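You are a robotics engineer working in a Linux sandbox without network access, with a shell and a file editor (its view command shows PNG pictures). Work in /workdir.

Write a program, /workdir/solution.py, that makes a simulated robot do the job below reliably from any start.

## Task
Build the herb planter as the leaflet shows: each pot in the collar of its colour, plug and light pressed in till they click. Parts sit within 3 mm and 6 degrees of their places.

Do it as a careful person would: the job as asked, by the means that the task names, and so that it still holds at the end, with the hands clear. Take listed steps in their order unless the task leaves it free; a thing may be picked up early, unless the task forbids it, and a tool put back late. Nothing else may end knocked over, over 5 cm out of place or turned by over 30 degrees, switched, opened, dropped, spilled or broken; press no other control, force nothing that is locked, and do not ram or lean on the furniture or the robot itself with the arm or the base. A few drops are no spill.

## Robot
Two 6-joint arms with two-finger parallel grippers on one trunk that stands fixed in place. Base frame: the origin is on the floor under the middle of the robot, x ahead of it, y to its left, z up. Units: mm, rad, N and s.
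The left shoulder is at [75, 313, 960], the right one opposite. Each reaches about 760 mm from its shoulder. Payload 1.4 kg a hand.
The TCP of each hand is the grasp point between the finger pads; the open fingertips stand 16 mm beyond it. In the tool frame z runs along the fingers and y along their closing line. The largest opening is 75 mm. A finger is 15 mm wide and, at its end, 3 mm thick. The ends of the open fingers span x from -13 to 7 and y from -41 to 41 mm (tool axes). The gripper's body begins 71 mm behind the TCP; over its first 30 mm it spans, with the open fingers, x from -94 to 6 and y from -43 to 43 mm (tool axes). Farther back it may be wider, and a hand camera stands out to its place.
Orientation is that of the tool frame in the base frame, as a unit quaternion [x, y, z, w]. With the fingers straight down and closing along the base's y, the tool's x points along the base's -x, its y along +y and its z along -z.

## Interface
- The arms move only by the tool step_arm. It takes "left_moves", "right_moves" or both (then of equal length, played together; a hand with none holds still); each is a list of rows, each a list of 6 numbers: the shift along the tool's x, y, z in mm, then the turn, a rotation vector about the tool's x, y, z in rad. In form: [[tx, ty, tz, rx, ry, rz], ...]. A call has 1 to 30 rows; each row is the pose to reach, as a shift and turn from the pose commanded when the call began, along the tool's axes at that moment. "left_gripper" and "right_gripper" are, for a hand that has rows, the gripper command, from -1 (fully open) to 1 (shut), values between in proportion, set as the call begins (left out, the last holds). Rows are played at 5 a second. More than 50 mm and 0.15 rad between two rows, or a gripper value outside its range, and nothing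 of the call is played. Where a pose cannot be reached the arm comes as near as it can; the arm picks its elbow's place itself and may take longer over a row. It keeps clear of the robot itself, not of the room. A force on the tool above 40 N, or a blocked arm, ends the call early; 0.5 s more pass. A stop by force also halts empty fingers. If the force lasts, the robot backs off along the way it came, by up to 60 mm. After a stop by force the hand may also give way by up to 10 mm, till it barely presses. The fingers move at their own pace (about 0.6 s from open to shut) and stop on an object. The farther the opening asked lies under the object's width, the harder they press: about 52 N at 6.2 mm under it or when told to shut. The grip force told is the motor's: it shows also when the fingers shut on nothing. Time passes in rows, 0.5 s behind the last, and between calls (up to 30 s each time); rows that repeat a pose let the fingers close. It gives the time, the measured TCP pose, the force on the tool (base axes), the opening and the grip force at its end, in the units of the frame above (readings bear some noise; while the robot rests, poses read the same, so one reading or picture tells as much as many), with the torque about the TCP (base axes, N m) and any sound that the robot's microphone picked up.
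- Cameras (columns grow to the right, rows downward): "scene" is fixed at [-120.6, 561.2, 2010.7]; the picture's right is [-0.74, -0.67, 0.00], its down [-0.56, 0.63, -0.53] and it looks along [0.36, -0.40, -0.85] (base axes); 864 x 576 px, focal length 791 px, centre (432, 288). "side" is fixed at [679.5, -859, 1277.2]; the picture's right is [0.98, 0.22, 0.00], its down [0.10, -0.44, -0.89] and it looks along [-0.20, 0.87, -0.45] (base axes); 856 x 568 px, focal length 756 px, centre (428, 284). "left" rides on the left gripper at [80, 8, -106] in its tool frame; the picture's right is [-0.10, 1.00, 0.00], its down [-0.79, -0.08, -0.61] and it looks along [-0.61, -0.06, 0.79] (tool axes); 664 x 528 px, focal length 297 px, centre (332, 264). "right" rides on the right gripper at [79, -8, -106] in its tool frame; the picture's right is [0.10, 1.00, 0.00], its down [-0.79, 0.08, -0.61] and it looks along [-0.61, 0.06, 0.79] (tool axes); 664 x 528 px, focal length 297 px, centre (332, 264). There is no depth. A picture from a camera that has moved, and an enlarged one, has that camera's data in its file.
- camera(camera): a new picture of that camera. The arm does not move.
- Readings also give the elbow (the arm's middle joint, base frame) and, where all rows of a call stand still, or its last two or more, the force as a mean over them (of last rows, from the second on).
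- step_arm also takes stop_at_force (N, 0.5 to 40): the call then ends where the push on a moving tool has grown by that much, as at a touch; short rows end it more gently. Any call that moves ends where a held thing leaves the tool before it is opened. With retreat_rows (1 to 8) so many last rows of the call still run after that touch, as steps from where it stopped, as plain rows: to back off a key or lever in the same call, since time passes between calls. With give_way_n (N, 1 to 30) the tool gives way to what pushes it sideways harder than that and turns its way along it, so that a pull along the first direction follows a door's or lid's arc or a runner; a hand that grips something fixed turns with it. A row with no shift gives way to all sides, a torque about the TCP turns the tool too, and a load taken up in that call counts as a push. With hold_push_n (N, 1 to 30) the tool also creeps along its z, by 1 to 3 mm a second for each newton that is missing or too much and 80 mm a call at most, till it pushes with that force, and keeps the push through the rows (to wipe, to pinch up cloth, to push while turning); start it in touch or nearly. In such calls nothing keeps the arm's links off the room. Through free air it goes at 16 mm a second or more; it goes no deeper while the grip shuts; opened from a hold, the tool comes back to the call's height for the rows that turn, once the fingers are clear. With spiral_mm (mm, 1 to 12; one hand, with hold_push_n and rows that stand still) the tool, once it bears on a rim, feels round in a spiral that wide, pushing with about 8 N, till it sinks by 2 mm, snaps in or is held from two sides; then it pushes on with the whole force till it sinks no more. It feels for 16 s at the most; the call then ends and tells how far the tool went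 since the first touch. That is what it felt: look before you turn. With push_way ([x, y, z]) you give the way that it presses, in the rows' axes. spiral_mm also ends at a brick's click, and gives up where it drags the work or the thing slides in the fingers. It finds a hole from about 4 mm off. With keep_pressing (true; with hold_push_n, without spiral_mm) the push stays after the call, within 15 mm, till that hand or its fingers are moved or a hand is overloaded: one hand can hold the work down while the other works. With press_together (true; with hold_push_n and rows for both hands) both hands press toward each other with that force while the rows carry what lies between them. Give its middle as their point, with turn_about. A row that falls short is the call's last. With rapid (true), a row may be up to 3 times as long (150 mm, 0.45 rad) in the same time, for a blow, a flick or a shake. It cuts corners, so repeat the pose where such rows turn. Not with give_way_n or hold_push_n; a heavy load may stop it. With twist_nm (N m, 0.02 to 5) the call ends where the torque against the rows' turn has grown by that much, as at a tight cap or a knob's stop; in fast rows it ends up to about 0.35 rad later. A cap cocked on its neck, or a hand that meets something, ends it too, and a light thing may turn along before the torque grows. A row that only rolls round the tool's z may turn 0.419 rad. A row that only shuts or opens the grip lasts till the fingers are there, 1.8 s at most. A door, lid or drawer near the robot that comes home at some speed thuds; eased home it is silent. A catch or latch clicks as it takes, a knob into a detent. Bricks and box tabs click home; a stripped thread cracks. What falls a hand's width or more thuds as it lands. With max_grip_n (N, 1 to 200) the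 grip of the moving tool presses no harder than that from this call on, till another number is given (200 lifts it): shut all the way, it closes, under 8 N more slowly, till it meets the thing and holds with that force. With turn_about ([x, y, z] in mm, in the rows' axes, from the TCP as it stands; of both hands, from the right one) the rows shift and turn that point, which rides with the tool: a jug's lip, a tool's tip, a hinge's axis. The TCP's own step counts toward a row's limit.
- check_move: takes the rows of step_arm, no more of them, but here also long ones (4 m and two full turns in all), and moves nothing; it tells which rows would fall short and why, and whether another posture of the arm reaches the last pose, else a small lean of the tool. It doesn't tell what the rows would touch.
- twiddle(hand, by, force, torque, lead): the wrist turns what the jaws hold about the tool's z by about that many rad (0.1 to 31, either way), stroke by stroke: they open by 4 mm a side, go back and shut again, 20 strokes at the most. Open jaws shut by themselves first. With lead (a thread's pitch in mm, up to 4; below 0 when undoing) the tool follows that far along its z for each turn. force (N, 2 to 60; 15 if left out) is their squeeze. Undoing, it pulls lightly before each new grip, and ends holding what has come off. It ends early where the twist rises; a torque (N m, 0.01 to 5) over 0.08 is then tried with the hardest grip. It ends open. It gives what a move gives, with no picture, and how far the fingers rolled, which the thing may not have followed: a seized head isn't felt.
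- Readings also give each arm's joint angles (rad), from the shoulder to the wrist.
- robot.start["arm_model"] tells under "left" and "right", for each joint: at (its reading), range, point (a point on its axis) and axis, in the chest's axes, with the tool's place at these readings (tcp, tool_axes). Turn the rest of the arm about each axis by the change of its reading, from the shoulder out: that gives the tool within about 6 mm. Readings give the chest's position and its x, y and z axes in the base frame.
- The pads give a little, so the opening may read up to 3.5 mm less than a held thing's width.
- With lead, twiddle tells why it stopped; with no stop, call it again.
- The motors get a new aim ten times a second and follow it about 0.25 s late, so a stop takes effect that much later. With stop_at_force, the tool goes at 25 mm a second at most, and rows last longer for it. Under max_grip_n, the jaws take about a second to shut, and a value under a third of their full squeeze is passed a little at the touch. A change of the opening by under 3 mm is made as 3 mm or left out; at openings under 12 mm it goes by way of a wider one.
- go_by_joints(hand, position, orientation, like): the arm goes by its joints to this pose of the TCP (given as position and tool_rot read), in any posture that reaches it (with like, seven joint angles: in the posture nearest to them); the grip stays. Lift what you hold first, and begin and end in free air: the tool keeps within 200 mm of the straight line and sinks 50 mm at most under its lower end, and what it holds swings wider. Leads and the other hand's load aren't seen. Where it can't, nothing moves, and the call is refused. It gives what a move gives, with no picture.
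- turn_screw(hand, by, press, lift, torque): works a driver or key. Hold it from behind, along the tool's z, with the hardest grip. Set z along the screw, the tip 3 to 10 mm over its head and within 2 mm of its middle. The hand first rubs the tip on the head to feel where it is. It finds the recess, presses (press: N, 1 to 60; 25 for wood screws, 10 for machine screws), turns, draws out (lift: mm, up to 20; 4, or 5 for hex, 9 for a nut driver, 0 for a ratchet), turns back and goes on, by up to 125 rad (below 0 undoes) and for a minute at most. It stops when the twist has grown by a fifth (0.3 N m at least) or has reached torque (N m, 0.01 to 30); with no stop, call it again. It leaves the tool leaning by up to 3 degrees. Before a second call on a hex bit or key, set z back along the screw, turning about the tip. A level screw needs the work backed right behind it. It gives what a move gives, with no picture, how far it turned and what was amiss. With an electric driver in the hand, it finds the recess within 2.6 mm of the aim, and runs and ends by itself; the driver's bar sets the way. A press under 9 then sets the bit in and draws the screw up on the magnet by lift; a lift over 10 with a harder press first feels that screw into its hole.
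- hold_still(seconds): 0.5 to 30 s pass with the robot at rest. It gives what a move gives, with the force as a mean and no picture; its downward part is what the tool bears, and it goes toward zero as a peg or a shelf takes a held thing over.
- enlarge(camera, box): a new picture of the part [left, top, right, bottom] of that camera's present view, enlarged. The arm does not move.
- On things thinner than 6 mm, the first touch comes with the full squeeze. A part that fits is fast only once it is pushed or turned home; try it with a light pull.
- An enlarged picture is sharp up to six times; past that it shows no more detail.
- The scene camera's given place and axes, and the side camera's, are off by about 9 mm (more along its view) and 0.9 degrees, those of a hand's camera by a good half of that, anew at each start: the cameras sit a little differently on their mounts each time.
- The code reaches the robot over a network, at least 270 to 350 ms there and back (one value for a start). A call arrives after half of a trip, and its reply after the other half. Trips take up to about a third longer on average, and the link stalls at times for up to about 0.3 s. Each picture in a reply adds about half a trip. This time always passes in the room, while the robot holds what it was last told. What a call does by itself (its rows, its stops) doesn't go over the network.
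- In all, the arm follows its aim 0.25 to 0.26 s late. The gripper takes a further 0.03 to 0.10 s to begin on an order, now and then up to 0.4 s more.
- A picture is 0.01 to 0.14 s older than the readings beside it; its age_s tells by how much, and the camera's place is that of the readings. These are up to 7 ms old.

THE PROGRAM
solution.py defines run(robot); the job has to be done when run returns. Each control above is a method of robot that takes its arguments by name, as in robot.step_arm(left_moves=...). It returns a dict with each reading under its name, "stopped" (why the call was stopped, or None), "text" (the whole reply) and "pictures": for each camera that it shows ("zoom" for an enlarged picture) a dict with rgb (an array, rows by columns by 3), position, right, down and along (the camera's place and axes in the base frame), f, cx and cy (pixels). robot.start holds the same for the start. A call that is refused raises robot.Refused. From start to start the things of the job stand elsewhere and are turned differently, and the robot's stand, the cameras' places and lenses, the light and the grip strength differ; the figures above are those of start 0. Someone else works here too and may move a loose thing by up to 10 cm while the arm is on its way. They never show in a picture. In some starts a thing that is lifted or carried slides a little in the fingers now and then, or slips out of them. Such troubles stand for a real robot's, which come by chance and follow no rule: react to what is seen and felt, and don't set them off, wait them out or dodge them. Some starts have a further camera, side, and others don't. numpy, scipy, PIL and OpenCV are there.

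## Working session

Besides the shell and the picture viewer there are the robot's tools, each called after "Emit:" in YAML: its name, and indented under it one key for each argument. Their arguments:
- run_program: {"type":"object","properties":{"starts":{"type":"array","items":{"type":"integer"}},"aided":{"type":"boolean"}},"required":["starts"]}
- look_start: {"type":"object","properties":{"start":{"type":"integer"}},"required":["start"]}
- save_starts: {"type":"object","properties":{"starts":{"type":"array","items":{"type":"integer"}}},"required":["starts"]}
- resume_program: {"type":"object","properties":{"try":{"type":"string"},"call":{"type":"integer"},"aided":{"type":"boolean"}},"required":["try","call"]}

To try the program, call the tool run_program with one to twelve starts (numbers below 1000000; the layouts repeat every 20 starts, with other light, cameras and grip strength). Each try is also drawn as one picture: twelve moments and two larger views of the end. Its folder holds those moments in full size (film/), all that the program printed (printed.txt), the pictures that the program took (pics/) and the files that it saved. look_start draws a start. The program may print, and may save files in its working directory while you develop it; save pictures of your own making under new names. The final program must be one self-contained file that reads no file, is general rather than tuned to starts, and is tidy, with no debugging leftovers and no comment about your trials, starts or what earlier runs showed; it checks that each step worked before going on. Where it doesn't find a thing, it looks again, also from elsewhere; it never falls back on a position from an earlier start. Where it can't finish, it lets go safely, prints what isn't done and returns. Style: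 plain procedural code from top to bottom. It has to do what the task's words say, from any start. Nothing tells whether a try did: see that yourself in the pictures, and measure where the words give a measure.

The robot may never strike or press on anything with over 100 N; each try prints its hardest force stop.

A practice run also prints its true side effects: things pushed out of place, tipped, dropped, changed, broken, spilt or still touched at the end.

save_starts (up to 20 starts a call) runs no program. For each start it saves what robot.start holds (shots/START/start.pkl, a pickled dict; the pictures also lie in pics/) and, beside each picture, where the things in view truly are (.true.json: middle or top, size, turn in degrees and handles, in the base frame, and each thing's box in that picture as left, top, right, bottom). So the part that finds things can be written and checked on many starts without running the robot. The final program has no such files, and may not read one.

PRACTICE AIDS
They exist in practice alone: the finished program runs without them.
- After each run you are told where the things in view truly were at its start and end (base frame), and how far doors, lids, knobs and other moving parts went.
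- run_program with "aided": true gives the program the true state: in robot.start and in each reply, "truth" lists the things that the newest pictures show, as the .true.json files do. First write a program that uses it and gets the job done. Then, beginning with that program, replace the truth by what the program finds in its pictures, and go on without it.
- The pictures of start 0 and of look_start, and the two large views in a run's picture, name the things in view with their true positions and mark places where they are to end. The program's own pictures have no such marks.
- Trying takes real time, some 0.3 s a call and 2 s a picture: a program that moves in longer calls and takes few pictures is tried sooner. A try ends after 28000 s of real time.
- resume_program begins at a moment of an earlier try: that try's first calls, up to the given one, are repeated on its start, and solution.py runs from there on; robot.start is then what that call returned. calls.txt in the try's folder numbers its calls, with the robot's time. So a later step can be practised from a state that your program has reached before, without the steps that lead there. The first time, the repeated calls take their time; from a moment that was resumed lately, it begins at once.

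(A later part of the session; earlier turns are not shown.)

```bash
cd /workdir; cat src/p2_world.py src/p3_motion.py
```

```text
# ---------------------------------------------------------------- what is known of the world
# Every thing has a pose in its parent's frame and six unknowns (for an arm: its joint
# errors). DOUBT is the covariance of all the unknowns.

THINGS = ["left", "right", "left mount", "right mount", "left camera", "right camera", "scene camera", "side camera", *part_shapes()]
SLOT = {name: slice(6 * k, 6 * k + 6) for k, name in enumerate(THINGS)}
DOUBT = np.zeros((6 * len(THINGS),) * 2)
POSE, PARENT, SHAPES = {}, {}, {}
READ, JOINTS, JOINT_ERROR, COMMAND, SAG, LAST_VIEW = {}, {}, {}, {}, {}, {}
HEARD = []


def where(name):
    if name in SIDES:
        return arm_chain(name, JOINTS[name] + JOINT_ERROR[name])[0]
    return POSE[name] if PARENT[name] is None else where(PARENT[name]) @ POSE[name]


def twists(name):
    """How the thing moves (speed at the base's origin, turn) with each unknown."""
    if name in SIDES:
        motion = twists(name + " mount")
        _, points, axes = arm_chain(name, JOINTS[name] + JOINT_ERROR[name])
        motion[:, SLOT[name]] = np.vstack([np.cross(points, axes).T, axes.T])
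        return motion
    motion = twists(PARENT[name]) if PARENT[name] else np.zeros((6, len(DOUBT)))
    T = where(name)
    motion[:, SLOT[name]] = np.block([[T[:3, :3], np.cross(T[:3, 3], T[:3, :3].T).T], [np.zeros((3, 3)), T[:3, :3]]])
    return motion


def loosen(name, shift, angle):
    """Admits that the thing may have moved by so many mm and degrees (one number, or one for each axis)."""
    DOUBT[SLOT[name], SLOT[name]] += np.diag(np.r_[np.broadcast_to(shift, 3), np.broadcast_to(angle, 3) * DEG] ** 2)


def set_thing(name, parent, T, shift, angle):
    """Puts a thing at the pose T (base frame); from now on it moves with the parent."""
    PARENT[name], POSE[name] = parent, inverse(where(parent)) @ T if parent else T
    DOUBT[SLOT[name], :] = DOUBT[:, SLOT[name]] = 0
    loosen(name, shift, angle)


def forget(name):
    POSE.pop(name, None)
    PARENT.pop(name, None)


def is_known(name):
    return name is None or name in SIDES or name in POSE and is_known(PARENT[name])


def placed_things():
    return [name for name in SHAPES if is_known(name)]


def solids_of(*names):
    """The solids of these things and arms, as (pose, solid)."""
    solids = []
    for name in names:
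        if name in SIDES:
            solids += arm_solids(name, JOINTS[name] + JOINT_ERROR[name], READ[name + "_grip_width"])
        else:
            T = where(name)
            solids += [(T, solid) for solid in SHAPES[name]]
    return solids


def correct(change):
    for name in THINGS:
        step = change[SLOT[name]]
        if name in SIDES:
            JOINT_ERROR[name] = JOINT_ERROR[name] + step
        elif name in POSE:
            POSE[name] = POSE[name] @ pose(step[:3], turn(step[3:]))


def snapshot():
    return dict(POSE), dict(PARENT), dict(JOINT_ERROR), DOUBT.copy()


def restore(state):
    for table, saved in zip((POSE, PARENT, JOINT_ERROR), state):
        table.clear()
        table.update(saved)
    DOUBT[:] = state[3]


def take_readings(reply):
    READ.update(reply)
    HEARD.append(reply["text"])
    for hand, side in SIDES.items():
        q = reply[hand + "_joint angles"]
        q = np.array([-side * q[0], q[1], q[3], q[4], side * (q[5] - np.pi / 2), -side * q[6]])
        moved = np.abs(q - JOINTS.get(hand, q))
        DOUBT[SLOT[hand], SLOT[hand]] += np.diag((np.minimum(moved, .004) * [.4, .4, .4, .7, .7, .7]) ** 2
                                                 + moved * .004 ** 2)
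        JOINTS[hand] = q


def camera_pose(picture):
    axes = Rotation.from_matrix(np.c_[picture["right"], picture["down"], picture["along"]])
    return pose(picture["position"], axes.as_matrix())


def start_world(start):
    for table in (POSE, PARENT, SHAPES, READ, JOINTS, LAST_VIEW, HEARD):
        table.clear()
    DOUBT[:] = 0
    SHAPES.update(part_shapes())
    for hand in SIDES:
        points = np.array(start["arm_model"][hand]["point"])
        set_thing(hand + " mount", None, pose(np.r_[points[0, :2], points[1, 2]] + start["chest position"]), 12, (.4, 1, 0))
        loosen(hand, np.array([.7, 1, 1]) * DEG, (3, 2, 2.2))
        JOINT_ERROR[hand], SAG[hand] = np.zeros(6), np.zeros(6)
    take_readings(start)
    for hand in SIDES:
        COMMAND[hand] = JOINTS[hand]
        drift = twists(hand)[:3] + np.cross(twists(hand)[3:].T, where(hand)[:3, 3]).T
        DOUBT[:] -= DOUBT @ drift.T @ np.linalg.inv(drift @ DOUBT @ drift.T + 5 ** 2 * np.eye(3)) @ drift @ DOUBT
    for camera, picture in start["pictures"].items():
        on_hand = camera in SIDES
        set_thing(camera + " camera", camera if on_hand else None, camera_pose(picture),
                  (5, 5, 8) if on_hand else (9, 9, 14), .45 if on_hand else .8)
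        LAST_VIEW[camera] = dict(picture, camera=camera)


# ---------------------------------------------------------------- pictures

FOUND = .42     # the share of a thing's edges that must show


def photograph(robot, camera):
    LAST_VIEW[camera] = dict(robot.camera(camera=camera)["pictures"][camera], camera=camera)
    return LAST_VIEW[camera]


def pixels_of(picture, points):
    """Column, row and depth of points (base frame) in the picture."""
    local = carried(inverse(where(picture["camera"] + " camera")), points)
    centre = np.array([picture["cx"], picture["cy"]]) - .5
    return local[..., :2] / np.maximum(local[..., 2:], 1.) * picture["f"] + centre, local[..., 2]


def in_picture(picture, points, border=3):
    pixels, depth = pixels_of(picture, points)
    size = np.array(picture["rgb"].shape[1::-1])
    return (pixels > border).all(-1) & (pixels < size - 1 - border).all(-1) & (depth > 15)


def close_up(robot, camera, point, radius):
    """An enlarged picture of what lies within the radius round the point."""
    view = LAST_VIEW[camera]
    size = np.array(view["rgb"].shape[1::-1])
    middle, depth = pixels_of(view, point)
    half = size / 2 * np.clip(2 * radius * view["f"] / max(depth, 1) / size[1], 1 / 5, 1)
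    middle = np.clip(middle, half, size - half)
    reply = robot.enlarge(camera=camera, box=[int(v) for v in np.r_[middle - half, middle + half]])
    return dict(reply["pictures"]["zoom"], camera=camera)


def first_hits(eye, ways, solids):
    """For each ray: the distance to the first solid, and that solid's number (-1: none)."""
    nearest, number = np.full(len(ways), np.inf), np.full(len(ways), -1)
    for k, (T, solid) in enumerate(solids):
        to_middle = carried(T, solid["middle"]) - eye
        near = np.nonzero(to_middle @ to_middle - (ways @ to_middle) ** 2 < (solid["radius"] + .5) ** 2)[0]
        if len(near):
            t = ray_to_solid(solid, carried(inverse(T), eye), ways[near] @ T[:3, :3])
            first = t < nearest[near]
            nearest[near[first]], number[near[first]] = t[first], k
    return nearest, number


def rays_through(picture, pixels):
    flat = (pixels - [picture["cx"] - .5, picture["cy"] - .5]) / picture["f"]
    return unit(np.c_[flat, np.ones(len(flat))]) @ where(picture["camera"] + " camera")[:3, :3].T


def colour_gap(rgb, colour):
    """How unlike the colour each pixel is, in spreads. Glass, metal and the unknown look like anything."""
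    if colour not in COLOURS:
        return np.full(rgb.shape[:-1], 2.5)
    bright, bright_spread, red, blue, along, across = COLOURS[colour]
    logs = np.log(rgb + 12.)
    a, b = logs[..., 0] - logs[..., 1] - red, logs[..., 2] - logs[..., 1] - blue
    c, s = unit(np.array([red, blue]))
    return np.sqrt(((logs.mean(-1) - bright) / bright_spread) ** 2
                   + ((a * c + b * s) / along) ** 2 + ((b * c - a * s) / across) ** 2)


def sample(image, pixels):
    pixels = pixels.astype(np.float32)
    return cv2.remap(image, pixels[..., 0], pixels[..., 1], cv2.INTER_LINEAR)


def expected_edges(picture, names):
    """Points where the picture should show a colour edge of the named things, as a dict of arrays."""
    C = where(picture["camera"] + " camera")
    eye, rows = C[:3, 3], []
    owners, solids = zip(*[(name, solid) for name in [*SIDES, *placed_things()] for solid in solids_of(name)])
    for number, (name, (T, solid)) in enumerate(zip(owners, solids)):
        if name not in names or solid["colour"] == "robot":
            continue
        own_eye = carried(inverse(T), eye)
        pitch = np.clip(7 * np.linalg.norm(own_eye - solid["middle"]) / picture["f"], 1.2, 8)
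        points, tangents, edge = edge_points(solid, own_eye, pitch)
        for sign in (1, -1):
            outward = sign * unit(np.cross(tangents, points - own_eye))
            X = carried(T, points + solid["bevel"] * outward)
            columns = [X, tangents @ T[:3, :3].T, outward @ T[:3, :3].T, np.full(len(X), number), edge + 40 * number,
                       np.full(len(X), solid["bevel"]), np.full(len(X), THINGS.index(name)), np.abs(outward[:, :2]).argmax(1)]
            shown = in_picture(picture, X)
            rows.append([column[shown] for column in columns])
    X, tangents, outward, number, edge, bevel, thing, facing = (np.concatenate(column) for column in zip(*rows))
    pixel, depth = pixels_of(picture, X)
    normal = unit(pixels_of(picture, X + .1 * tangents)[0] - pixel) @ [[0, 1], [-1, 0]]
    normal *= np.sign(((pixels_of(picture, X + .1 * outward)[0] - pixel) * normal).sum(1))[:, None]
    scale, far = picture["f"] / depth, np.linalg.norm(X - eye, axis=1)
    aside = np.maximum(1., (.3 + .45 * bevel) * scale)[:, None] * normal
    t, hit = first_hits(eye, rays_through(picture, np.vstack([pixel - aside, pixel + aside, pixel])), solids)
    t, hit = t.reshape(3, -1), hit.reshape(3, -1)
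    inner, outer = np.array([s["colour"] for _, s in solids] + ["unknown"])[hit[:2]]
    keep = ((hit[0] == number) & (inner != outer) & ~np.isin(outer, ["robot", "finger"]) & (np.abs(t[0] - far) < 25 + 5 * bevel)
            & (t[2] > far - 2 - 4 * bevel) & (t[1] > far - 6 - 4 * bevel) & (inner != "dark"))
    keep &= ~(((inner == "white") | (outer == "white")) & (np.abs(t[1] - far) < 4 + 4 * bevel) & (inner != "glass"))   # in a contact's shade
    table = dict(X=X, pixel=pixel, normal=normal, scale=scale, edge=edge, thing=thing, facing=facing, inner=inner, outer=outer)
    return {key: value[keep] for key, value in table.items()}


def edge_candidates(picture, edges, reach, most=5):
    """The likeliest real edges across each expected one, as offsets in pixels and merits,
    and whether the picture shows a wrong colour on its inner side."""
    if "smooth" not in picture:
        picture["smooth"] = cv2.GaussianBlur(picture["rgb"].astype(np.float32), (0, 0), .7)
    steps = np.arange(-np.ceil(reach.max()) - 4, np.ceil(reach.max()) + 4.1, .5)
    line = edges["pixel"][:, None] + steps[None, :, None] * edges["normal"][:, None]
    along = (edges["normal"] @ [[0, 1], [-1, 0]])[:, None]
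    rgb = sum(sample(picture["smooth"], line + k * along) for k in (-1.3, 0, 1.3)) / 3
    gaps = np.zeros((2,) + rgb.shape[:2])
    for gap, colours in zip(gaps, (edges["inner"], edges["outer"])):
        for colour in set(colours):
            gap[colours == colour] = np.minimum(colour_gap(rgb[colours == colour], colour), 9)
    strength = np.linalg.norm(rgb[:, 5:-1] - rgb[:, 1:-5], axis=2)
    before, here, after = strength[:, :-2], strength[:, 1:-1], strength[:, 2:]
    inside, outside = gaps[:, :, :-8], gaps[:, :, 8:]
    change = outside[0] - inside[0] + inside[1] - outside[1]
    change[~np.isin(edges["inner"], list(COLOURS))] += 1.5
    change[(edges["inner"] == "white") & (edges["outer"] == "unknown")] += 1.2
    merit = (np.clip(change / 4, 0, 1) * np.clip((here - 8) / 25, 0, 1)
             / (1 + (inside[0] / 4.5) ** 4) / (1 + (outside[1] / 6) ** 4))
    merit *= (here >= before) & (here > after) & (np.abs(steps[4:-4]) <= reach[:, None])
    offset = steps[4:-4] + .25 * np.clip((before - after) / np.minimum(before - 2 * here + after, -1e-6), -1, 1)
    best = np.argsort(-merit, axis=1)[:, :most]
    wrong = gaps[0][:, (steps > -4) & (steps < -1)].min(1) > 4.5
    return np.take_along_axis(offset, best, 1), np.take_along_axis(merit, best, 1), wrong


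def pixel_slopes(picture, edges):
    """How far each expected edge moves across itself, in pixels, with each unknown."""
    camera = picture["camera"] + " camera"
    C = where(camera)
    local = carried(inverse(C), edges["X"])
    g = np.c_[edges["normal"], -(edges["normal"] * local[:, :2]).sum(1) / local[:, 2]] @ C[:3, :3].T
    g = np.c_[g, np.cross(edges["X"], g)] * edges["scale"][:, None]
    slopes = np.zeros((len(g), len(DOUBT)))
    for k in set(edges["thing"]):
        slopes[edges["thing"] == k] = g[edges["thing"] == k] @ (twists(THINGS[k]) - twists(camera))
    return slopes


def best_match(A, offsets, merits, noise, weight, done, widely):
    """Finds the change y that brings the most edges (A y) onto candidates; y + done has a unit prior."""
    def refine(y, blurs):
        for blur in blurs:
            spread = np.hypot(noise, blur * np.linalg.norm(A, axis=1))
            miss = offsets - (A @ y)[:, None]
            pull = merits / (1 + (miss / (2 * spread[:, None])) ** 2) ** 2
            w = pull.max(1) * weight / spread ** 2
            target = np.take_along_axis(offsets, pull.argmax(1)[:, None], 1)[:, 0]
            information = A.T @ (A * w[:, None]) + np.eye(len(y))
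            y = np.linalg.solve(information, A.T @ (w * target) - done)
        return 3 * (pull.max(1) * weight).sum() - ((y + done) ** 2).sum() / 2, y, information

    guesses = np.zeros((1, A.shape[1]))
    if widely and A.shape[1] > 1:       # the last two unknowns move the edges most: try them on a grid
        grid = np.mgrid[-3.6:3.7:.2, -3.6:3.7:.2].reshape(2, -1).T
        spread = np.hypot(noise, .1 * np.linalg.norm(A, axis=1) + .3 * np.linalg.norm(A[:, :-2], axis=1))
        misses = np.float32(offsets.T / spread)[:, None] - np.float32(grid @ A[:, -2:].T / spread)
        scores = ((np.float32(merits.T)[:, None] / (1 + misses ** 2)).max(0) @ weight).reshape(37, 37)
        peaks = np.argsort(-(scores * (scores == cv2.dilate(scores, np.ones((3, 3))))).ravel())
        guesses = np.vstack([guesses, np.random.default_rng(0).normal(size=(30, A.shape[1]))])
        guesses[1:19, -2:] = grid[peaks[[0] * 6 + [1] * 3 + list(range(9))]]
        guesses[10:19, :-2] = 0
    found = [refine(guesses[0], [.03, .01, 0, 0])] + [refine(y, [.3, .2, .1, .06, .03, .01, 0, 0]) for y in guesses]
    return max(found, key=lambda f: f[0])[1:]


def fit(pictures, names, rounds=3):
    """Corrects the world by the pictures.

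    Gives for each named thing a match: how many of its edge points showed, how many should have,
    and how many are belied by the colour (rows), of those that face along its x and its y (columns)."""
    before, scales = snapshot(), np.sqrt(np.diag(DOUBT)) + 1e-9
    values, vectors = np.linalg.eigh(DOUBT / np.outer(scales, scales))
    root = scales[:, None] * vectors[:, values > 1e-9] * np.sqrt(values[values > 1e-9])
    done, left_over = np.zeros(root.shape[1]), np.eye(root.shape[1])
    for round_ in range(rounds):
        rows = []
        for picture in pictures:
            edges = picture["edges"] = expected_edges(picture, names)
            if len(edges["X"]) < 5:
                continue
            A = pixel_slopes(picture, edges) @ root
            noise = np.hypot(.3, .15 * edges["scale"])
            spread = np.linalg.norm(A, axis=1) * .4 ** round_
            offsets, merits, wrong = edge_candidates(picture, edges, np.minimum(3 * spread + 3 * noise + 1.5, 90))
            _, group, count = np.unique(edges["edge"], return_inverse=True, return_counts=True)
            rows.append((A, offsets, merits, wrong, noise, count[group] ** -.5, edges["thing"], edges["facing"]))
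        if not rows:
            return {name: np.zeros((3, 2)) for name in names}
        A, offsets, merits, wrong, noise, weight, thing, facing = (np.concatenate(column) for column in zip(*rows))
        values, vectors = np.linalg.eigh(A.T @ (A * (weight / noise ** 2)[:, None]))
        seen = vectors[:, values > .01]
        y, information = best_match(A @ seen, offsets, merits, noise, weight, done @ seen, round_ == 0)
        correct(root @ seen @ y)
        done += seen @ y
        left_over = np.eye(len(done)) + seen @ (np.linalg.inv(information) - np.eye(len(y))) @ seen.T
    DOUBT[:] = root @ left_over @ root.T
    found = ((np.abs(offsets - (A @ seen @ y)[:, None]) < 3 * noise[:, None]) & (merits > .15)).any(1)
    if found.mean() < .33:
        restore(before)
    return {name: np.array([[(counted & (thing == THINGS.index(name)) & (facing == axis)).sum() for axis in (0, 1)]
                            for counted in (found, True, wrong & ~found)]) for name in names}


def share(match):
    """The share of the edge points that showed, on the thing's worse side."""
    return min(match[0] / (match[1] + 5))


def is_gone(match):
    """Whether enough of the thing should show, and does not."""
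    found, expected, wrong = match.sum(1)
    return wrong + .25 * (expected - found - wrong) > .7 * found + 9


def evidence(picture, colour):
    """A function of points: how well the picture shows the colour there, and whether they are in view.

    What the things found so far account for counts little."""
    height, width = picture["rgb"].shape[:2]
    pixels, eye = np.mgrid[2:width:4, 2:height:4].T, where(picture["camera"] + " camera")[:3, 3]
    solids = solids_of(*SIDES, *placed_things())
    far, hit = first_hits(eye, rays_through(picture, pixels.reshape(-1, 2)), solids)
    shown = np.array([s["colour"] for _, s in solids] + ["unknown"])[hit].reshape(pixels.shape[:2])
    known = cv2.resize(cv2.dilate(np.uint8(shown == colour), np.ones((3, 3))), (width, height))
    likeness = np.float32(np.where(known, .35, 1) / (1 + (colour_gap(picture["rgb"], colour) / 2.8) ** 6))
    far = cv2.resize(np.float32(np.minimum(far, 9999)).reshape(shown.shape), (width, height), interpolation=cv2.INTER_NEAREST)

    def at(points):
        pixels = pixels_of(picture, points)[0]
        in_view = in_picture(picture, points) & (np.linalg.norm(points - eye, axis=-1) < sample(far, pixels) + 30)
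        return np.float32([sample(likeness, pixels) * in_view, in_view])

    return at


def search(pictures, marks, base, half_size, pitch, headings):
    """The poses that best explain the marks' colours in the pictures, best first, as (score, pose).

    They are sought on the plane of the pose `base`, within half_size round its origin."""
    points = np.vstack([group for _, _, group in marks])
    pad = int(np.hypot(points[:, 0], points[:, 1]).max() / pitch) + 2
    nx, ny = (int(h / pitch) for h in half_size)
    grid = np.stack(np.meshgrid(np.arange(-nx - pad, nx + pad + 1), np.arange(-ny - pad, ny + pad + 1), [0],
                                indexing="ij"), -1)[:, :, 0] * float(pitch)
    layers = {}
    for colour in {mark[0] for mark in marks}:
        views = [evidence(picture, colour) for picture in pictures]
        for z in {z for mark in marks if mark[0] == colour for z in mark[2][:, 2]}:
            shows, in_view = np.stack([view(carried(base, grid + z * UP)) for view in views], 1)
            layers[colour, z, True] = (shows.sum(0) + .05) / (in_view.sum(0) + .2)
            layers[colour, z, False] = np.maximum((in_view - shows).max(0), .5 * (1 - in_view.max(0)))
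    found = []
    for heading in headings:
        score = 1.
        for colour, shows, group in marks:
            cells = np.round(group @ turn([0, 0, heading]).T / pitch).astype(int) + pad
            score = score * sum(layers[colour, z, shows][i:i + 2 * nx + 1, j:j + 2 * ny + 1]
                                for (i, j, _), z in zip(cells, group[:, 2])) / len(group)
        for _ in range(3):
            i, j = np.unravel_index(score.argmax(), score.shape)
            found.append((score[i, j] ** (1 / len(marks)), base @ upright((i - nx) * pitch, (j - ny) * pitch, 0, heading)))
            score[max(i - 8, 0):i + 9, max(j - 8, 0):j + 9] = 0
    return sorted(found, key=lambda f: -f[0])


# ---------------------------------------------------------------- moving

STIFFNESS = np.array([80., 80, 80, 11, 11, 11]) * 1000      # of the joints, N mm per rad
DITHER = np.array([.010, .031, -.019, -.020, .016, .014])    # shakes the joints free of their friction
OPEN = 75.
BEHIND_BOARD = hull("robot", [(x, y, z) for x in (-260, 260) for y, z in ((172, -20), (330, 260), (500, 260), (500, -20))])


def aim_for(hand, T):
    """The joint readings at which the tool truly is at T."""
    return joints_for(hand, T) - JOINT_ERROR[hand]


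def slack(hand, T):
    """How far the nearest joint stays from its limit at the pose T (below 0: out of reach)."""
    q = aim_for(hand, T)
    return min((q - JOINT_LOW).min(), (JOINT_HIGH - q).min())


def subdivide(hand, path, step, angle):
    """The path of joint angles without its start, in steps of at most so many mm and rad."""
    rows = []
    for a, b in zip(path, path[1:]):
        gap = as_step(inverse(arm_chain(hand, a)[0]) @ arm_chain(hand, b)[0])
        count = int(max(np.linalg.norm(gap[:3]) / step, np.linalg.norm(gap[3:]) / angle, np.abs(b - a).max() / angle))
        rows += list(np.linspace(a, b, count + 2)[1:])
    return rows


def play(robot, hand, path, **options):
    """Commands these joint angles in turn. Tells why it was stopped, if it was."""
    rows = subdivide(hand, [COMMAND[hand], *np.clip(path, JOINT_LOW - JOINT_SPARE, JOINT_HIGH + JOINT_SPARE)], 45, .142)
    for first in range(0, len(rows), 30):
        origin, part = inverse(arm_chain(hand, COMMAND[hand])[0]), rows[first:first + 30]
        moves = [as_step(origin @ arm_chain(hand, q)[0]).tolist() for q in part]
        take_readings(robot.step_arm(**{hand + "_moves": moves}, **options))
        COMMAND[hand] = part[-1]
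        if READ["stopped"] or "out of reach" in READ["text"]:
            COMMAND[hand] = JOINTS[hand]
            return READ["stopped"] or "out of reach"
    return None


def go(robot, hand, path):
    stopped = play(robot, hand, path)
    if stopped:
        raise Trouble(f"the {hand} arm fell short: {stopped}")


def set_grip(robot, hand, opening, force=200):
    """Sets the opening, or shuts (opening 0) with the force. Tells the opening that comes of it."""
    play(robot, hand, [COMMAND[hand]] * 8, max_grip_n=force, **{hand + "_gripper": 1 - 2 * min(opening, OPEN) / OPEN})
    return READ[hand + "_grip_width"]


def dithered(path, size, fade=12):
    """The path with a dither on it that dies away at the end."""
    path = list(path) + [path[-1]] * fade
    return [q + DITHER * size * (-1) ** k * min(1, (len(path) - 1 - k) / fade) for k, q in enumerate(path)]


def line_to(hand, T, step):
    """Joint commands that take the tool straight from where it is to T."""
    start = where(hand)
    gap = as_step(inverse(start) @ T)
    count = int(max(np.linalg.norm(gap[:3]), np.linalg.norm(gap[3:]) * 300) / step) + 1
    return [aim_for(hand, start @ pose(gap[:3] * s, turn(gap[3:] * s))) - SAG[hand]
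            for s in np.linspace(0, 1, count + 1)[1:]]


def glide(robot, hand, T, step=4, size=1.):
    """Goes straight and slowly to T, dithering lightly."""
    go(robot, hand, dithered(line_to(hand, T, step), size, 6))


def settle(robot, hand, T, tolerance=1.5, size=1.5, points=((0, 0, 0),), tries=4):
    """Dithers in free air till these points of the tool are where they are at the pose T."""
    sag = SAG[hand]
    for _ in range(tries):
        go(robot, hand, dithered(line_to(hand, T, 8), size))
        SAG[hand] = np.clip(SAG[hand] + .6 * (JOINTS[hand] - aim_for(hand, T)), -.07, .07)
        if np.linalg.norm(carried(where(hand), points) - carried(T, points), axis=1).max() < tolerance:
            return
    if np.linalg.norm((where(hand) - T)[:3, 3]) > 12:
        SAG[hand] = sag
        raise Trouble(f"something is in the way of the {hand} hand")


def push_for(hand, point, force):
    """How far the joints must be commanded beyond where they are to exert the force at the point."""
    _, points, axes = arm_chain(hand, JOINTS[hand] + JOINT_ERROR[hand])
    return np.cross(axes, point - points) @ force / STIFFNESS


def outline(solids):
    for _, solid in solids:
        if "outline" not in solid:
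            solid["outline"] = edge_points(solid, np.array([999., 0, 0]), 7)[0]
    return np.vstack([carried(T, solid["outline"]) for T, solid in solids])


def clearance(solids, obstacles, least=40.):
    """The least distance between two sets of solids, or `least` if it is more."""
    middles = np.array([np.r_[carried(T, s["middle"]), s["radius"]] for T, s in solids + obstacles])
    ours, theirs = middles[:len(solids), None], middles[None, len(solids):]
    close = np.linalg.norm((ours - theirs)[..., :3], axis=2) < (ours + theirs)[..., 3] + least
    solids, obstacles = list(itertools.compress(solids, close.any(1))), list(itertools.compress(obstacles, close.any(0)))
    for group, others in ((solids, obstacles), (obstacles, solids)) if solids else ():
        points = outline(others)
        for T, solid in group:
            near = points[((points - carried(T, solid["middle"])) ** 2).sum(1) < (solid["radius"] + max(least, 0)) ** 2]
            if len(near):
                least = min(least, distance_to_solid(solid, carried(inverse(T), near)).min() - solid["bevel"] * ("zs" in solid))
    return least


def load_of(hand):
    return [name for name in placed_things() if PARENT[name] == hand]


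def obstacles_for(hand, but=()):
    """What the hand must keep clear of, apart from the other arm."""
    solids = solids_of(*[name for name in placed_things() if name not in but and PARENT[name] != hand])
    return solids + [(where("board"), BEHIND_BOARD)] if "board" in POSE else solids


def detours(hand, start, goal):
    """Poses to go by, the lowest and nearest first. A load stays over the board."""
    def usable(T):
        loads = [inverse(where("board")) @ T @ POSE[name] for name in load_of(hand)]
        return slack(hand, T) > -.1 and all(abs(load[1, 3]) < 140 for load in loads)

    top = max(start[2, 3], goal[2, 3])
    for level, up, back in ((0, 0, 0), (.5, 0, 0), (1, 0, 0), (0, 30, 0), (1, 25, 0), (0, 0, 60), (.5, 60, 0), (0, 60, 60),
                            (1, 60, 60), (0, 110, 40), (0, 110, 120), (0, 180, 80), (0, 180, 200), (0, 260, 200)):
        yield filter(usable, [shifted(T, (up + level * (top - T[2, 3])) * UP
                                      + back * unit((where(hand + " mount") - T)[:3, 3] * [1, 1, 0])) for T in (start, goal)])


def travel(robot, hand, goal):
    """Takes the tool, with what it holds, through free air to the pose."""
    obstacles, other, start = obstacles_for(hand), solids_of(OTHER[hand]), where(hand)

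    def room_at(q):
        T = arm_chain(hand, q + JOINT_ERROR[hand])[0]
        load = [(T @ POSE[name], solid) for name in load_of(hand) for solid in SHAPES[name]]
        solids = arm_solids(hand, q + JOINT_ERROR[hand], READ[hand + "_grip_width"]) + load
        return clearance(solids, obstacles, clearance(solids, other, 60) - 20), T[:3, 3]

    ends = [room_at(aim_for(hand, T)) for T in (start, goal)]
    best = (-np.inf, None)
    for vias in detours(hand, start, goal):
        path = [aim_for(hand, T) for T in (start, *vias, goal)]
        spare = np.inf
        for q in subdivide(hand, path, 20, .08):
            room, point = room_at(q)
            spare = min(spare, room + 2 - min(22, *[end + .25 * np.linalg.norm(point - at) for end, at in ends]))
            if spare < best[0]:
                break
        best = max(best, (spare, path), key=lambda b: b[0])
        if spare >= 0:
            break
    if best[0] < -14 or slack(hand, goal) < -.25:
        raise Trouble(f"the {hand} arm has no free way")
    path = [q - SAG[hand] for q in best[1] for _ in range(2)]
    go(robot, hand, subdivide(hand, path, *((20, .07) if load_of(hand) else (30, .1))))
```

```bash
cd /workdir; cat src/p4_find.py src/p5_plan.py
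```

```text
# ---------------------------------------------------------------- finding the parts

# For each part as it stands on the board: the height of its foot, the headings it is sought at,
# and how much it may differ from standing level there (mm, degrees).
ALL_ROUND, HALF_ROUND = np.arange(0, 360, 4) * DEG, np.arange(184, 360, 4) * DEG
STANDING = {"trough": (0, HALF_ROUND + 88 * DEG, .3, .1), "deck": (12, ALL_ROUND, .5, .2), "light": (0, ALL_ROUND, 2, 2),
            "gauge": (2, [0], .7, 2), "plug": (0, [0], .3, .3), **{pot: (0, [0], .3, .3) for pot in POTS}}


def cameras():
    return [camera for camera in ("left", "right", "scene", "side") if camera in LAST_VIEW]


def anchors():
    return [name for name in placed_things() if "holder" not in name]


def pictures_of(robot, point, radius, which=None):
    """Close-ups of the place from all cameras that face it."""
    around = point + np.vstack([np.eye(3), -np.eye(3)]) * radius / 2
    return [close_up(robot, camera, point, radius) for camera in which or cameras()
            if in_picture(LAST_VIEW[camera], around, 10).sum() > 1]


def stand(name, T):
    """Enters a part as standing on the board at about T; when first seen, it stands in its holder."""
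    _, headings, lift, tilt = STANDING[name]
    set_thing(name, "board", T, (7, 7, lift), (tilt, tilt, 3 * (len(headings) > 1)))
    if name + " holder" in SHAPES and name + " holder" not in POSE:
        set_thing(name + " holder", name, shifted(T, -STANDING[name][0] * UP), 0, 0)


def sit(name, T):
    """Enters a part as sitting in its seat at about T."""
    set_thing(name, SPECS[name].host, T, 3, 3)


def leave_holder(name):
    if PARENT.get(name + " holder") == name:
        set_thing(name + " holder", "board", where(name + " holder"), 0, 0)


def best_fit(pictures, name, guesses, enter):
    """Tries the guesses of a thing's pose, and keeps the one that the pictures bear out best, if any."""
    before = snapshot()
    best = (FOUND, before)
    for guess in guesses:
        enter(name, guess)
        best = max(best, (share(fit(pictures, [name])[name]), snapshot()), key=lambda b: b[0])
        restore(before)
        if best[0] > .7:
            break
    restore(best[1])
    return best[1] is not before


def distinct(guesses):
    """The poses of the guesses that are any good, without those that are much like a better one."""
    kept = []
    for score, T in guesses[:60]:
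        if score > .35 and all(np.abs(as_step(inverse(T) @ better) / [12, 12, 12, .15, .15, .15]).max() > 1 for better in kept):
            kept.append(T)
    return kept


def find(pictures, name):
    """Seeks the part in its seat, in its holder, and on and round the board."""
    leave_holder(name)
    forget(name)
    if name in MOVED and is_known(SPECS[name].host):
        guesses = search(pictures, MARKS[name], pose_of(seat_of(name)), (6, 6), 3, [0])
        if guesses[0][0] > .5 and best_fit(pictures, name, [guesses[0][1]], sit):
            return True
    holder, (height, headings) = name + " holder", STANDING[name][:2]
    marks = MARKS[name] + ([] if holder in POSE else MARKS.get(holder, []))
    guesses = distinct(search(pictures, marks, shifted(where("board"), height * UP), (420, 180), 3, headings))[:6]
    if holder in POSE:
        guesses.insert(0, shifted(where(holder), height * UP))
    return best_fit(pictures, name, guesses, stand)


def lookout(hand, number):
    """Poses high above the near edge of the work: 0 is out of the way, from the others the camera overlooks it."""
    side = SIDES[hand]
    x, y, heading = ((170, 535, 65), (345, 380, -15), (360, 170, -10), (400, 300, 0))[number]
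    return pose((x, side * y, 1030), leaning(side * heading * DEG, 20 * DEG))


def find_board(picture):
    guesses = sorted((search([picture], MARKS["board"], upright(550, 0, z), (250, 350), 8, HALF_ROUND)[0]
                      for z in range(660, 880, 20)), key=lambda guess: -guess[0])
    return best_fit([picture], "board", [T for _, T in guesses[:4]],
                    lambda name, T: set_thing(name, None, T, (30, 30, 40), (.1, .1, 3)))


def overview(robot, camera):
    """Close-ups of the two halves of the board from a fixed camera."""
    return [close_up(robot, camera, carried(where("board"), (x, 0, 80)), 235) for x in (-210, 210)]


def survey(robot):
    """Finds the board and, roughly, the parts on it, with the arms out of the way."""
    for hand in SIDES:
        travel(robot, hand, lookout(hand, 0))
    if not any(find_board(photograph(robot, camera)) for camera in cameras()[2:] * 2):
        raise Trouble("the board was not found")
    pictures = overview(robot, "scene")
    for picture in pictures:
        fit([picture], anchors(), 4)
    for name in STANDING:
        find(pictures, name)
    for hand in SIDES:
        travel(robot, hand, lookout(hand, 1))
        fit([close_up(robot, hand, where(hand)[:3, 3], 48)], [hand])


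def take_stock(robot):
    """Checks that all things are where they are thought to be, and seeks those that are not."""
    for number in (1, 2, 0, 3):
        for hand in SIDES:
            travel(robot, hand, lookout(hand, number))
        pictures = overview(robot, "scene") + [photograph(robot, camera) for camera in cameras() if camera != "scene"]
        matches = [fit([picture], anchors(), 4) for picture in pictures]
        gone = [name for name in anchors() if is_gone(sum(match[name] for match in matches))]
        for name in STANDING:
            if name in gone or name not in POSE:
                find(pictures, name)
        if all(is_known(name) for name in STANDING):
            return
    raise Trouble("not found: " + ", ".join(name for name in STANDING if not is_known(name)))


# ---------------------------------------------------------------- choosing grips and viewpoints

# Where a part is held (x, y, and how low the fingertips go), how wide it is there, and how hard it is squeezed.
Hold = collections.namedtuple("Hold", "at width squeeze")
# How a part is held, what it sits in, where, and how deep it goes in. In the leaflet's order.
Spec = collections.namedtuple("Spec", "hold host seat depth")
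SPECS = {"deck": Spec(Hold((*COLLARS["yellow"], PLATE + 1), 51.8, 200), "trough", (0, 0, LEDGE), RIM - LEDGE),
         **{pot: Spec(Hold((0, 0, 47), 50.9, 15), "deck", (*COLLARS[colour], COLLAR - 45), 45) for pot, colour in POTS.items()},
         "gauge": Spec(Hold((0, 0, 62), 12, 30), "deck", (*GAUGE_HOLE, BUSH - 45), 45),
         "plug": Spec(Hold((0, 0, 10), 26.6, 200), "deck", (*PLUG_HOLE, BUSH - 8), 8),
         "light": Spec(Hold((0, 0, 164), 19.6, 200), "trough", (*SOCKET, RIM - 35), 35)}
Place = collections.namedtuple("Place", "host pose depth")
Grip = collections.namedtuple("Grip", "hand pose hold")
MOVED = {}                              # for the parts that were picked up: the grip, and from which place
TRIED = collections.defaultdict(list)   # for a part and a hand: the tool's poses at the grips tried
PAD, TIP = np.array([-1., 0, 9]), np.array([5.3, 0, 16])


def is_round(name):
    return name not in ("deck", "light")


def seat_of(name):
    return Place(SPECS[name].host, upright(*SPECS[name].seat), SPECS[name].depth)


def pose_of(place):
    return where(place.host) @ place.pose


def grip_on(hold, heading, lean):
    """The tool's pose in the part's frame when it holds it."""
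    axes = leaning(heading, lean)
    return pose(np.array(hold.at) - np.r_[(axes @ PAD)[:2], (axes @ TIP)[2]], axes)


def backed_off(T, by):
    return shifted(T, by * unit(UP - T[:3, 2]))


def strain(hand, T):
    """How awkward the pose is for the arm."""
    q = aim_for(hand, T)
    return np.inf if slack(hand, T) < 0 else 3 * q[4] ** 2 + 40 * max(0, .25 - slack(hand, T))


def crowding(hand, T, opening, part, others):
    """How near the hand at T and on its way there comes to the part (but for its fingertips) and to the others."""
    room = 14
    for back in (0, 20, 55):
        solids = arm_solids(hand, joints_for(hand, backed_off(T, back)), opening)
        room = clearance(solids[2:6], part, clearance(solids[:6], others, room))
        room = clearance(solids[6:], part + others, 2 * room) / 2
        if room < 2:
            return np.inf
    return 20 / room


def least(options, cheap, dear):
    """The option with the least sum of two costs, and that sum; the dear one is reckoned only where it matters."""
    best = (np.inf, None)
    for cost, option in sorted(((cheap(option), option) for option in options), key=lambda pair: pair[0]):
        if cost + 1.4 >= best[0]:
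            break
        best = min(best, (cost + dear(option), option), key=lambda pair: pair[0])
    return best


def plan_move(name, place):
    """Chooses the grip on the part and its turn at the place. Gives the grip (None: there is none) and the turned place."""
    hold, start, goal, lift, plans = SPECS[name].hold, where(name), pose_of(place), (SPECS[name].depth + 25) * UP, []
    headings = [90 * DEG] if name == "light" else np.arange(0, 360, 7.5) * DEG
    for hand, lean in itertools.product(SIDES, np.arange(10, 71, 5) * DEG):
        def reach(T, grip):
            above = min(slack(hand, shifted(T, lift) @ grip), slack(hand, backed_off(T @ grip, 45)))
            return strain(hand, T @ grip) if above > 0 else np.inf

        def taking(grip):
            again = sum(3 * np.exp(-((start @ grip - T)[:3, :3] ** 2).sum() / .25) for T in TRIED[name, hand])
            return again + crowding(hand, start @ grip, hold.width + 18, solids_of(name), obstacles_for(hand, [name]))

        def leaving(T, grip):
            part = [(T, solid) for solid in SHAPES[name]] + solids_of(place.host)
            return crowding(hand, T @ grip, hold.width + 7, part, obstacles_for(hand, [name, place.host]))

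        grips = [grip_on(hold, heading, lean) for heading in headings]
        if is_round(name):
            cost, grip = least(grips, lambda g: reach(start, g), taking)
            more, spin = least(headings if cost < np.inf else [], lambda s: reach(goal @ upright(0, 0, 0, s), grip),
                               lambda s: leaving(goal @ upright(0, 0, 0, s), grip))
        else:
            cost, grip = least(grips, lambda g: reach(start, g) + reach(goal, g), lambda g: taking(g) + leaving(goal, g))
            more, spin = 0, 0.
        plans.append((cost + more + 5 * lean, Grip(hand, grip, hold), spin))
    cost, grip, spin = min(plans, key=lambda plan: plan[0])
    return (grip, place._replace(pose=place.pose @ upright(0, 0, 0, spin))) if cost < np.inf else (None, place)


def free_spot(name):
    """A clear place on the board, as near to both arms as can be."""
    others = solids_of(*[other for other in placed_things() if other not in (name, "board")])

    def cost(place):
        T = pose_of(place)
        far = max(np.linalg.norm((where(hand + " mount") - T)[:2, 3]) for hand in SIDES)
        return far - 4 * clearance([(T, solid) for solid in SHAPES[name]], others, 70)

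    return min((Place("board", upright(x, y, 0), 0) for x in range(-240, 241, 40) for y in range(-110, 111, 22)), key=cost)


def viewpoint(hand, points, work):
    """A pose from which this hand's camera sees the points, across the view of the other hand at the pose `work`."""
    target, other = points.mean(0), OTHER[hand]
    busy = [solid for up in (0, 70) for solid in arm_solids(other, joints_for(other, shifted(work, up * UP)), OPEN)]
    obstacles, along = obstacles_for(hand), unit(target - carried(work, POSE[other + " camera"][:3, 3]))
    options = []
    for heading, drop, far in itertools.product(np.arange(-110, 111, 10) * DEG, np.array([25, 35, 45, 55]) * DEG, (220, 280, 350)):
        axes, way = leaning(heading, 75 * DEG - drop), leaning(heading, 90 * DEG - drop)[:, 2]
        T = pose(target - far * way - axes @ POSE[hand + " camera"][:3, 3], axes)
        options.append((T, far / 40 + 8 * (way @ along) ** 2))

    def dear(option):
        eye, solids = carried(option[0], POSE[hand + " camera"][:3, 3]), arm_solids(hand, joints_for(hand, option[0]), OPEN)
        hidden = first_hits(eye, unit(points - eye), busy + obstacles)[0] < np.linalg.norm(points - eye, axis=1) - 4
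        return 1.4 + 15 * hidden.mean() if min(clearance(solids, obstacles), clearance(solids, busy, 60) - 25) > 25 else np.inf

    option = least(options, lambda option: option[1] + .4 * strain(hand, option[0]), dear)[1]
    return lookout(hand, 1) if option is None else option[0]
```

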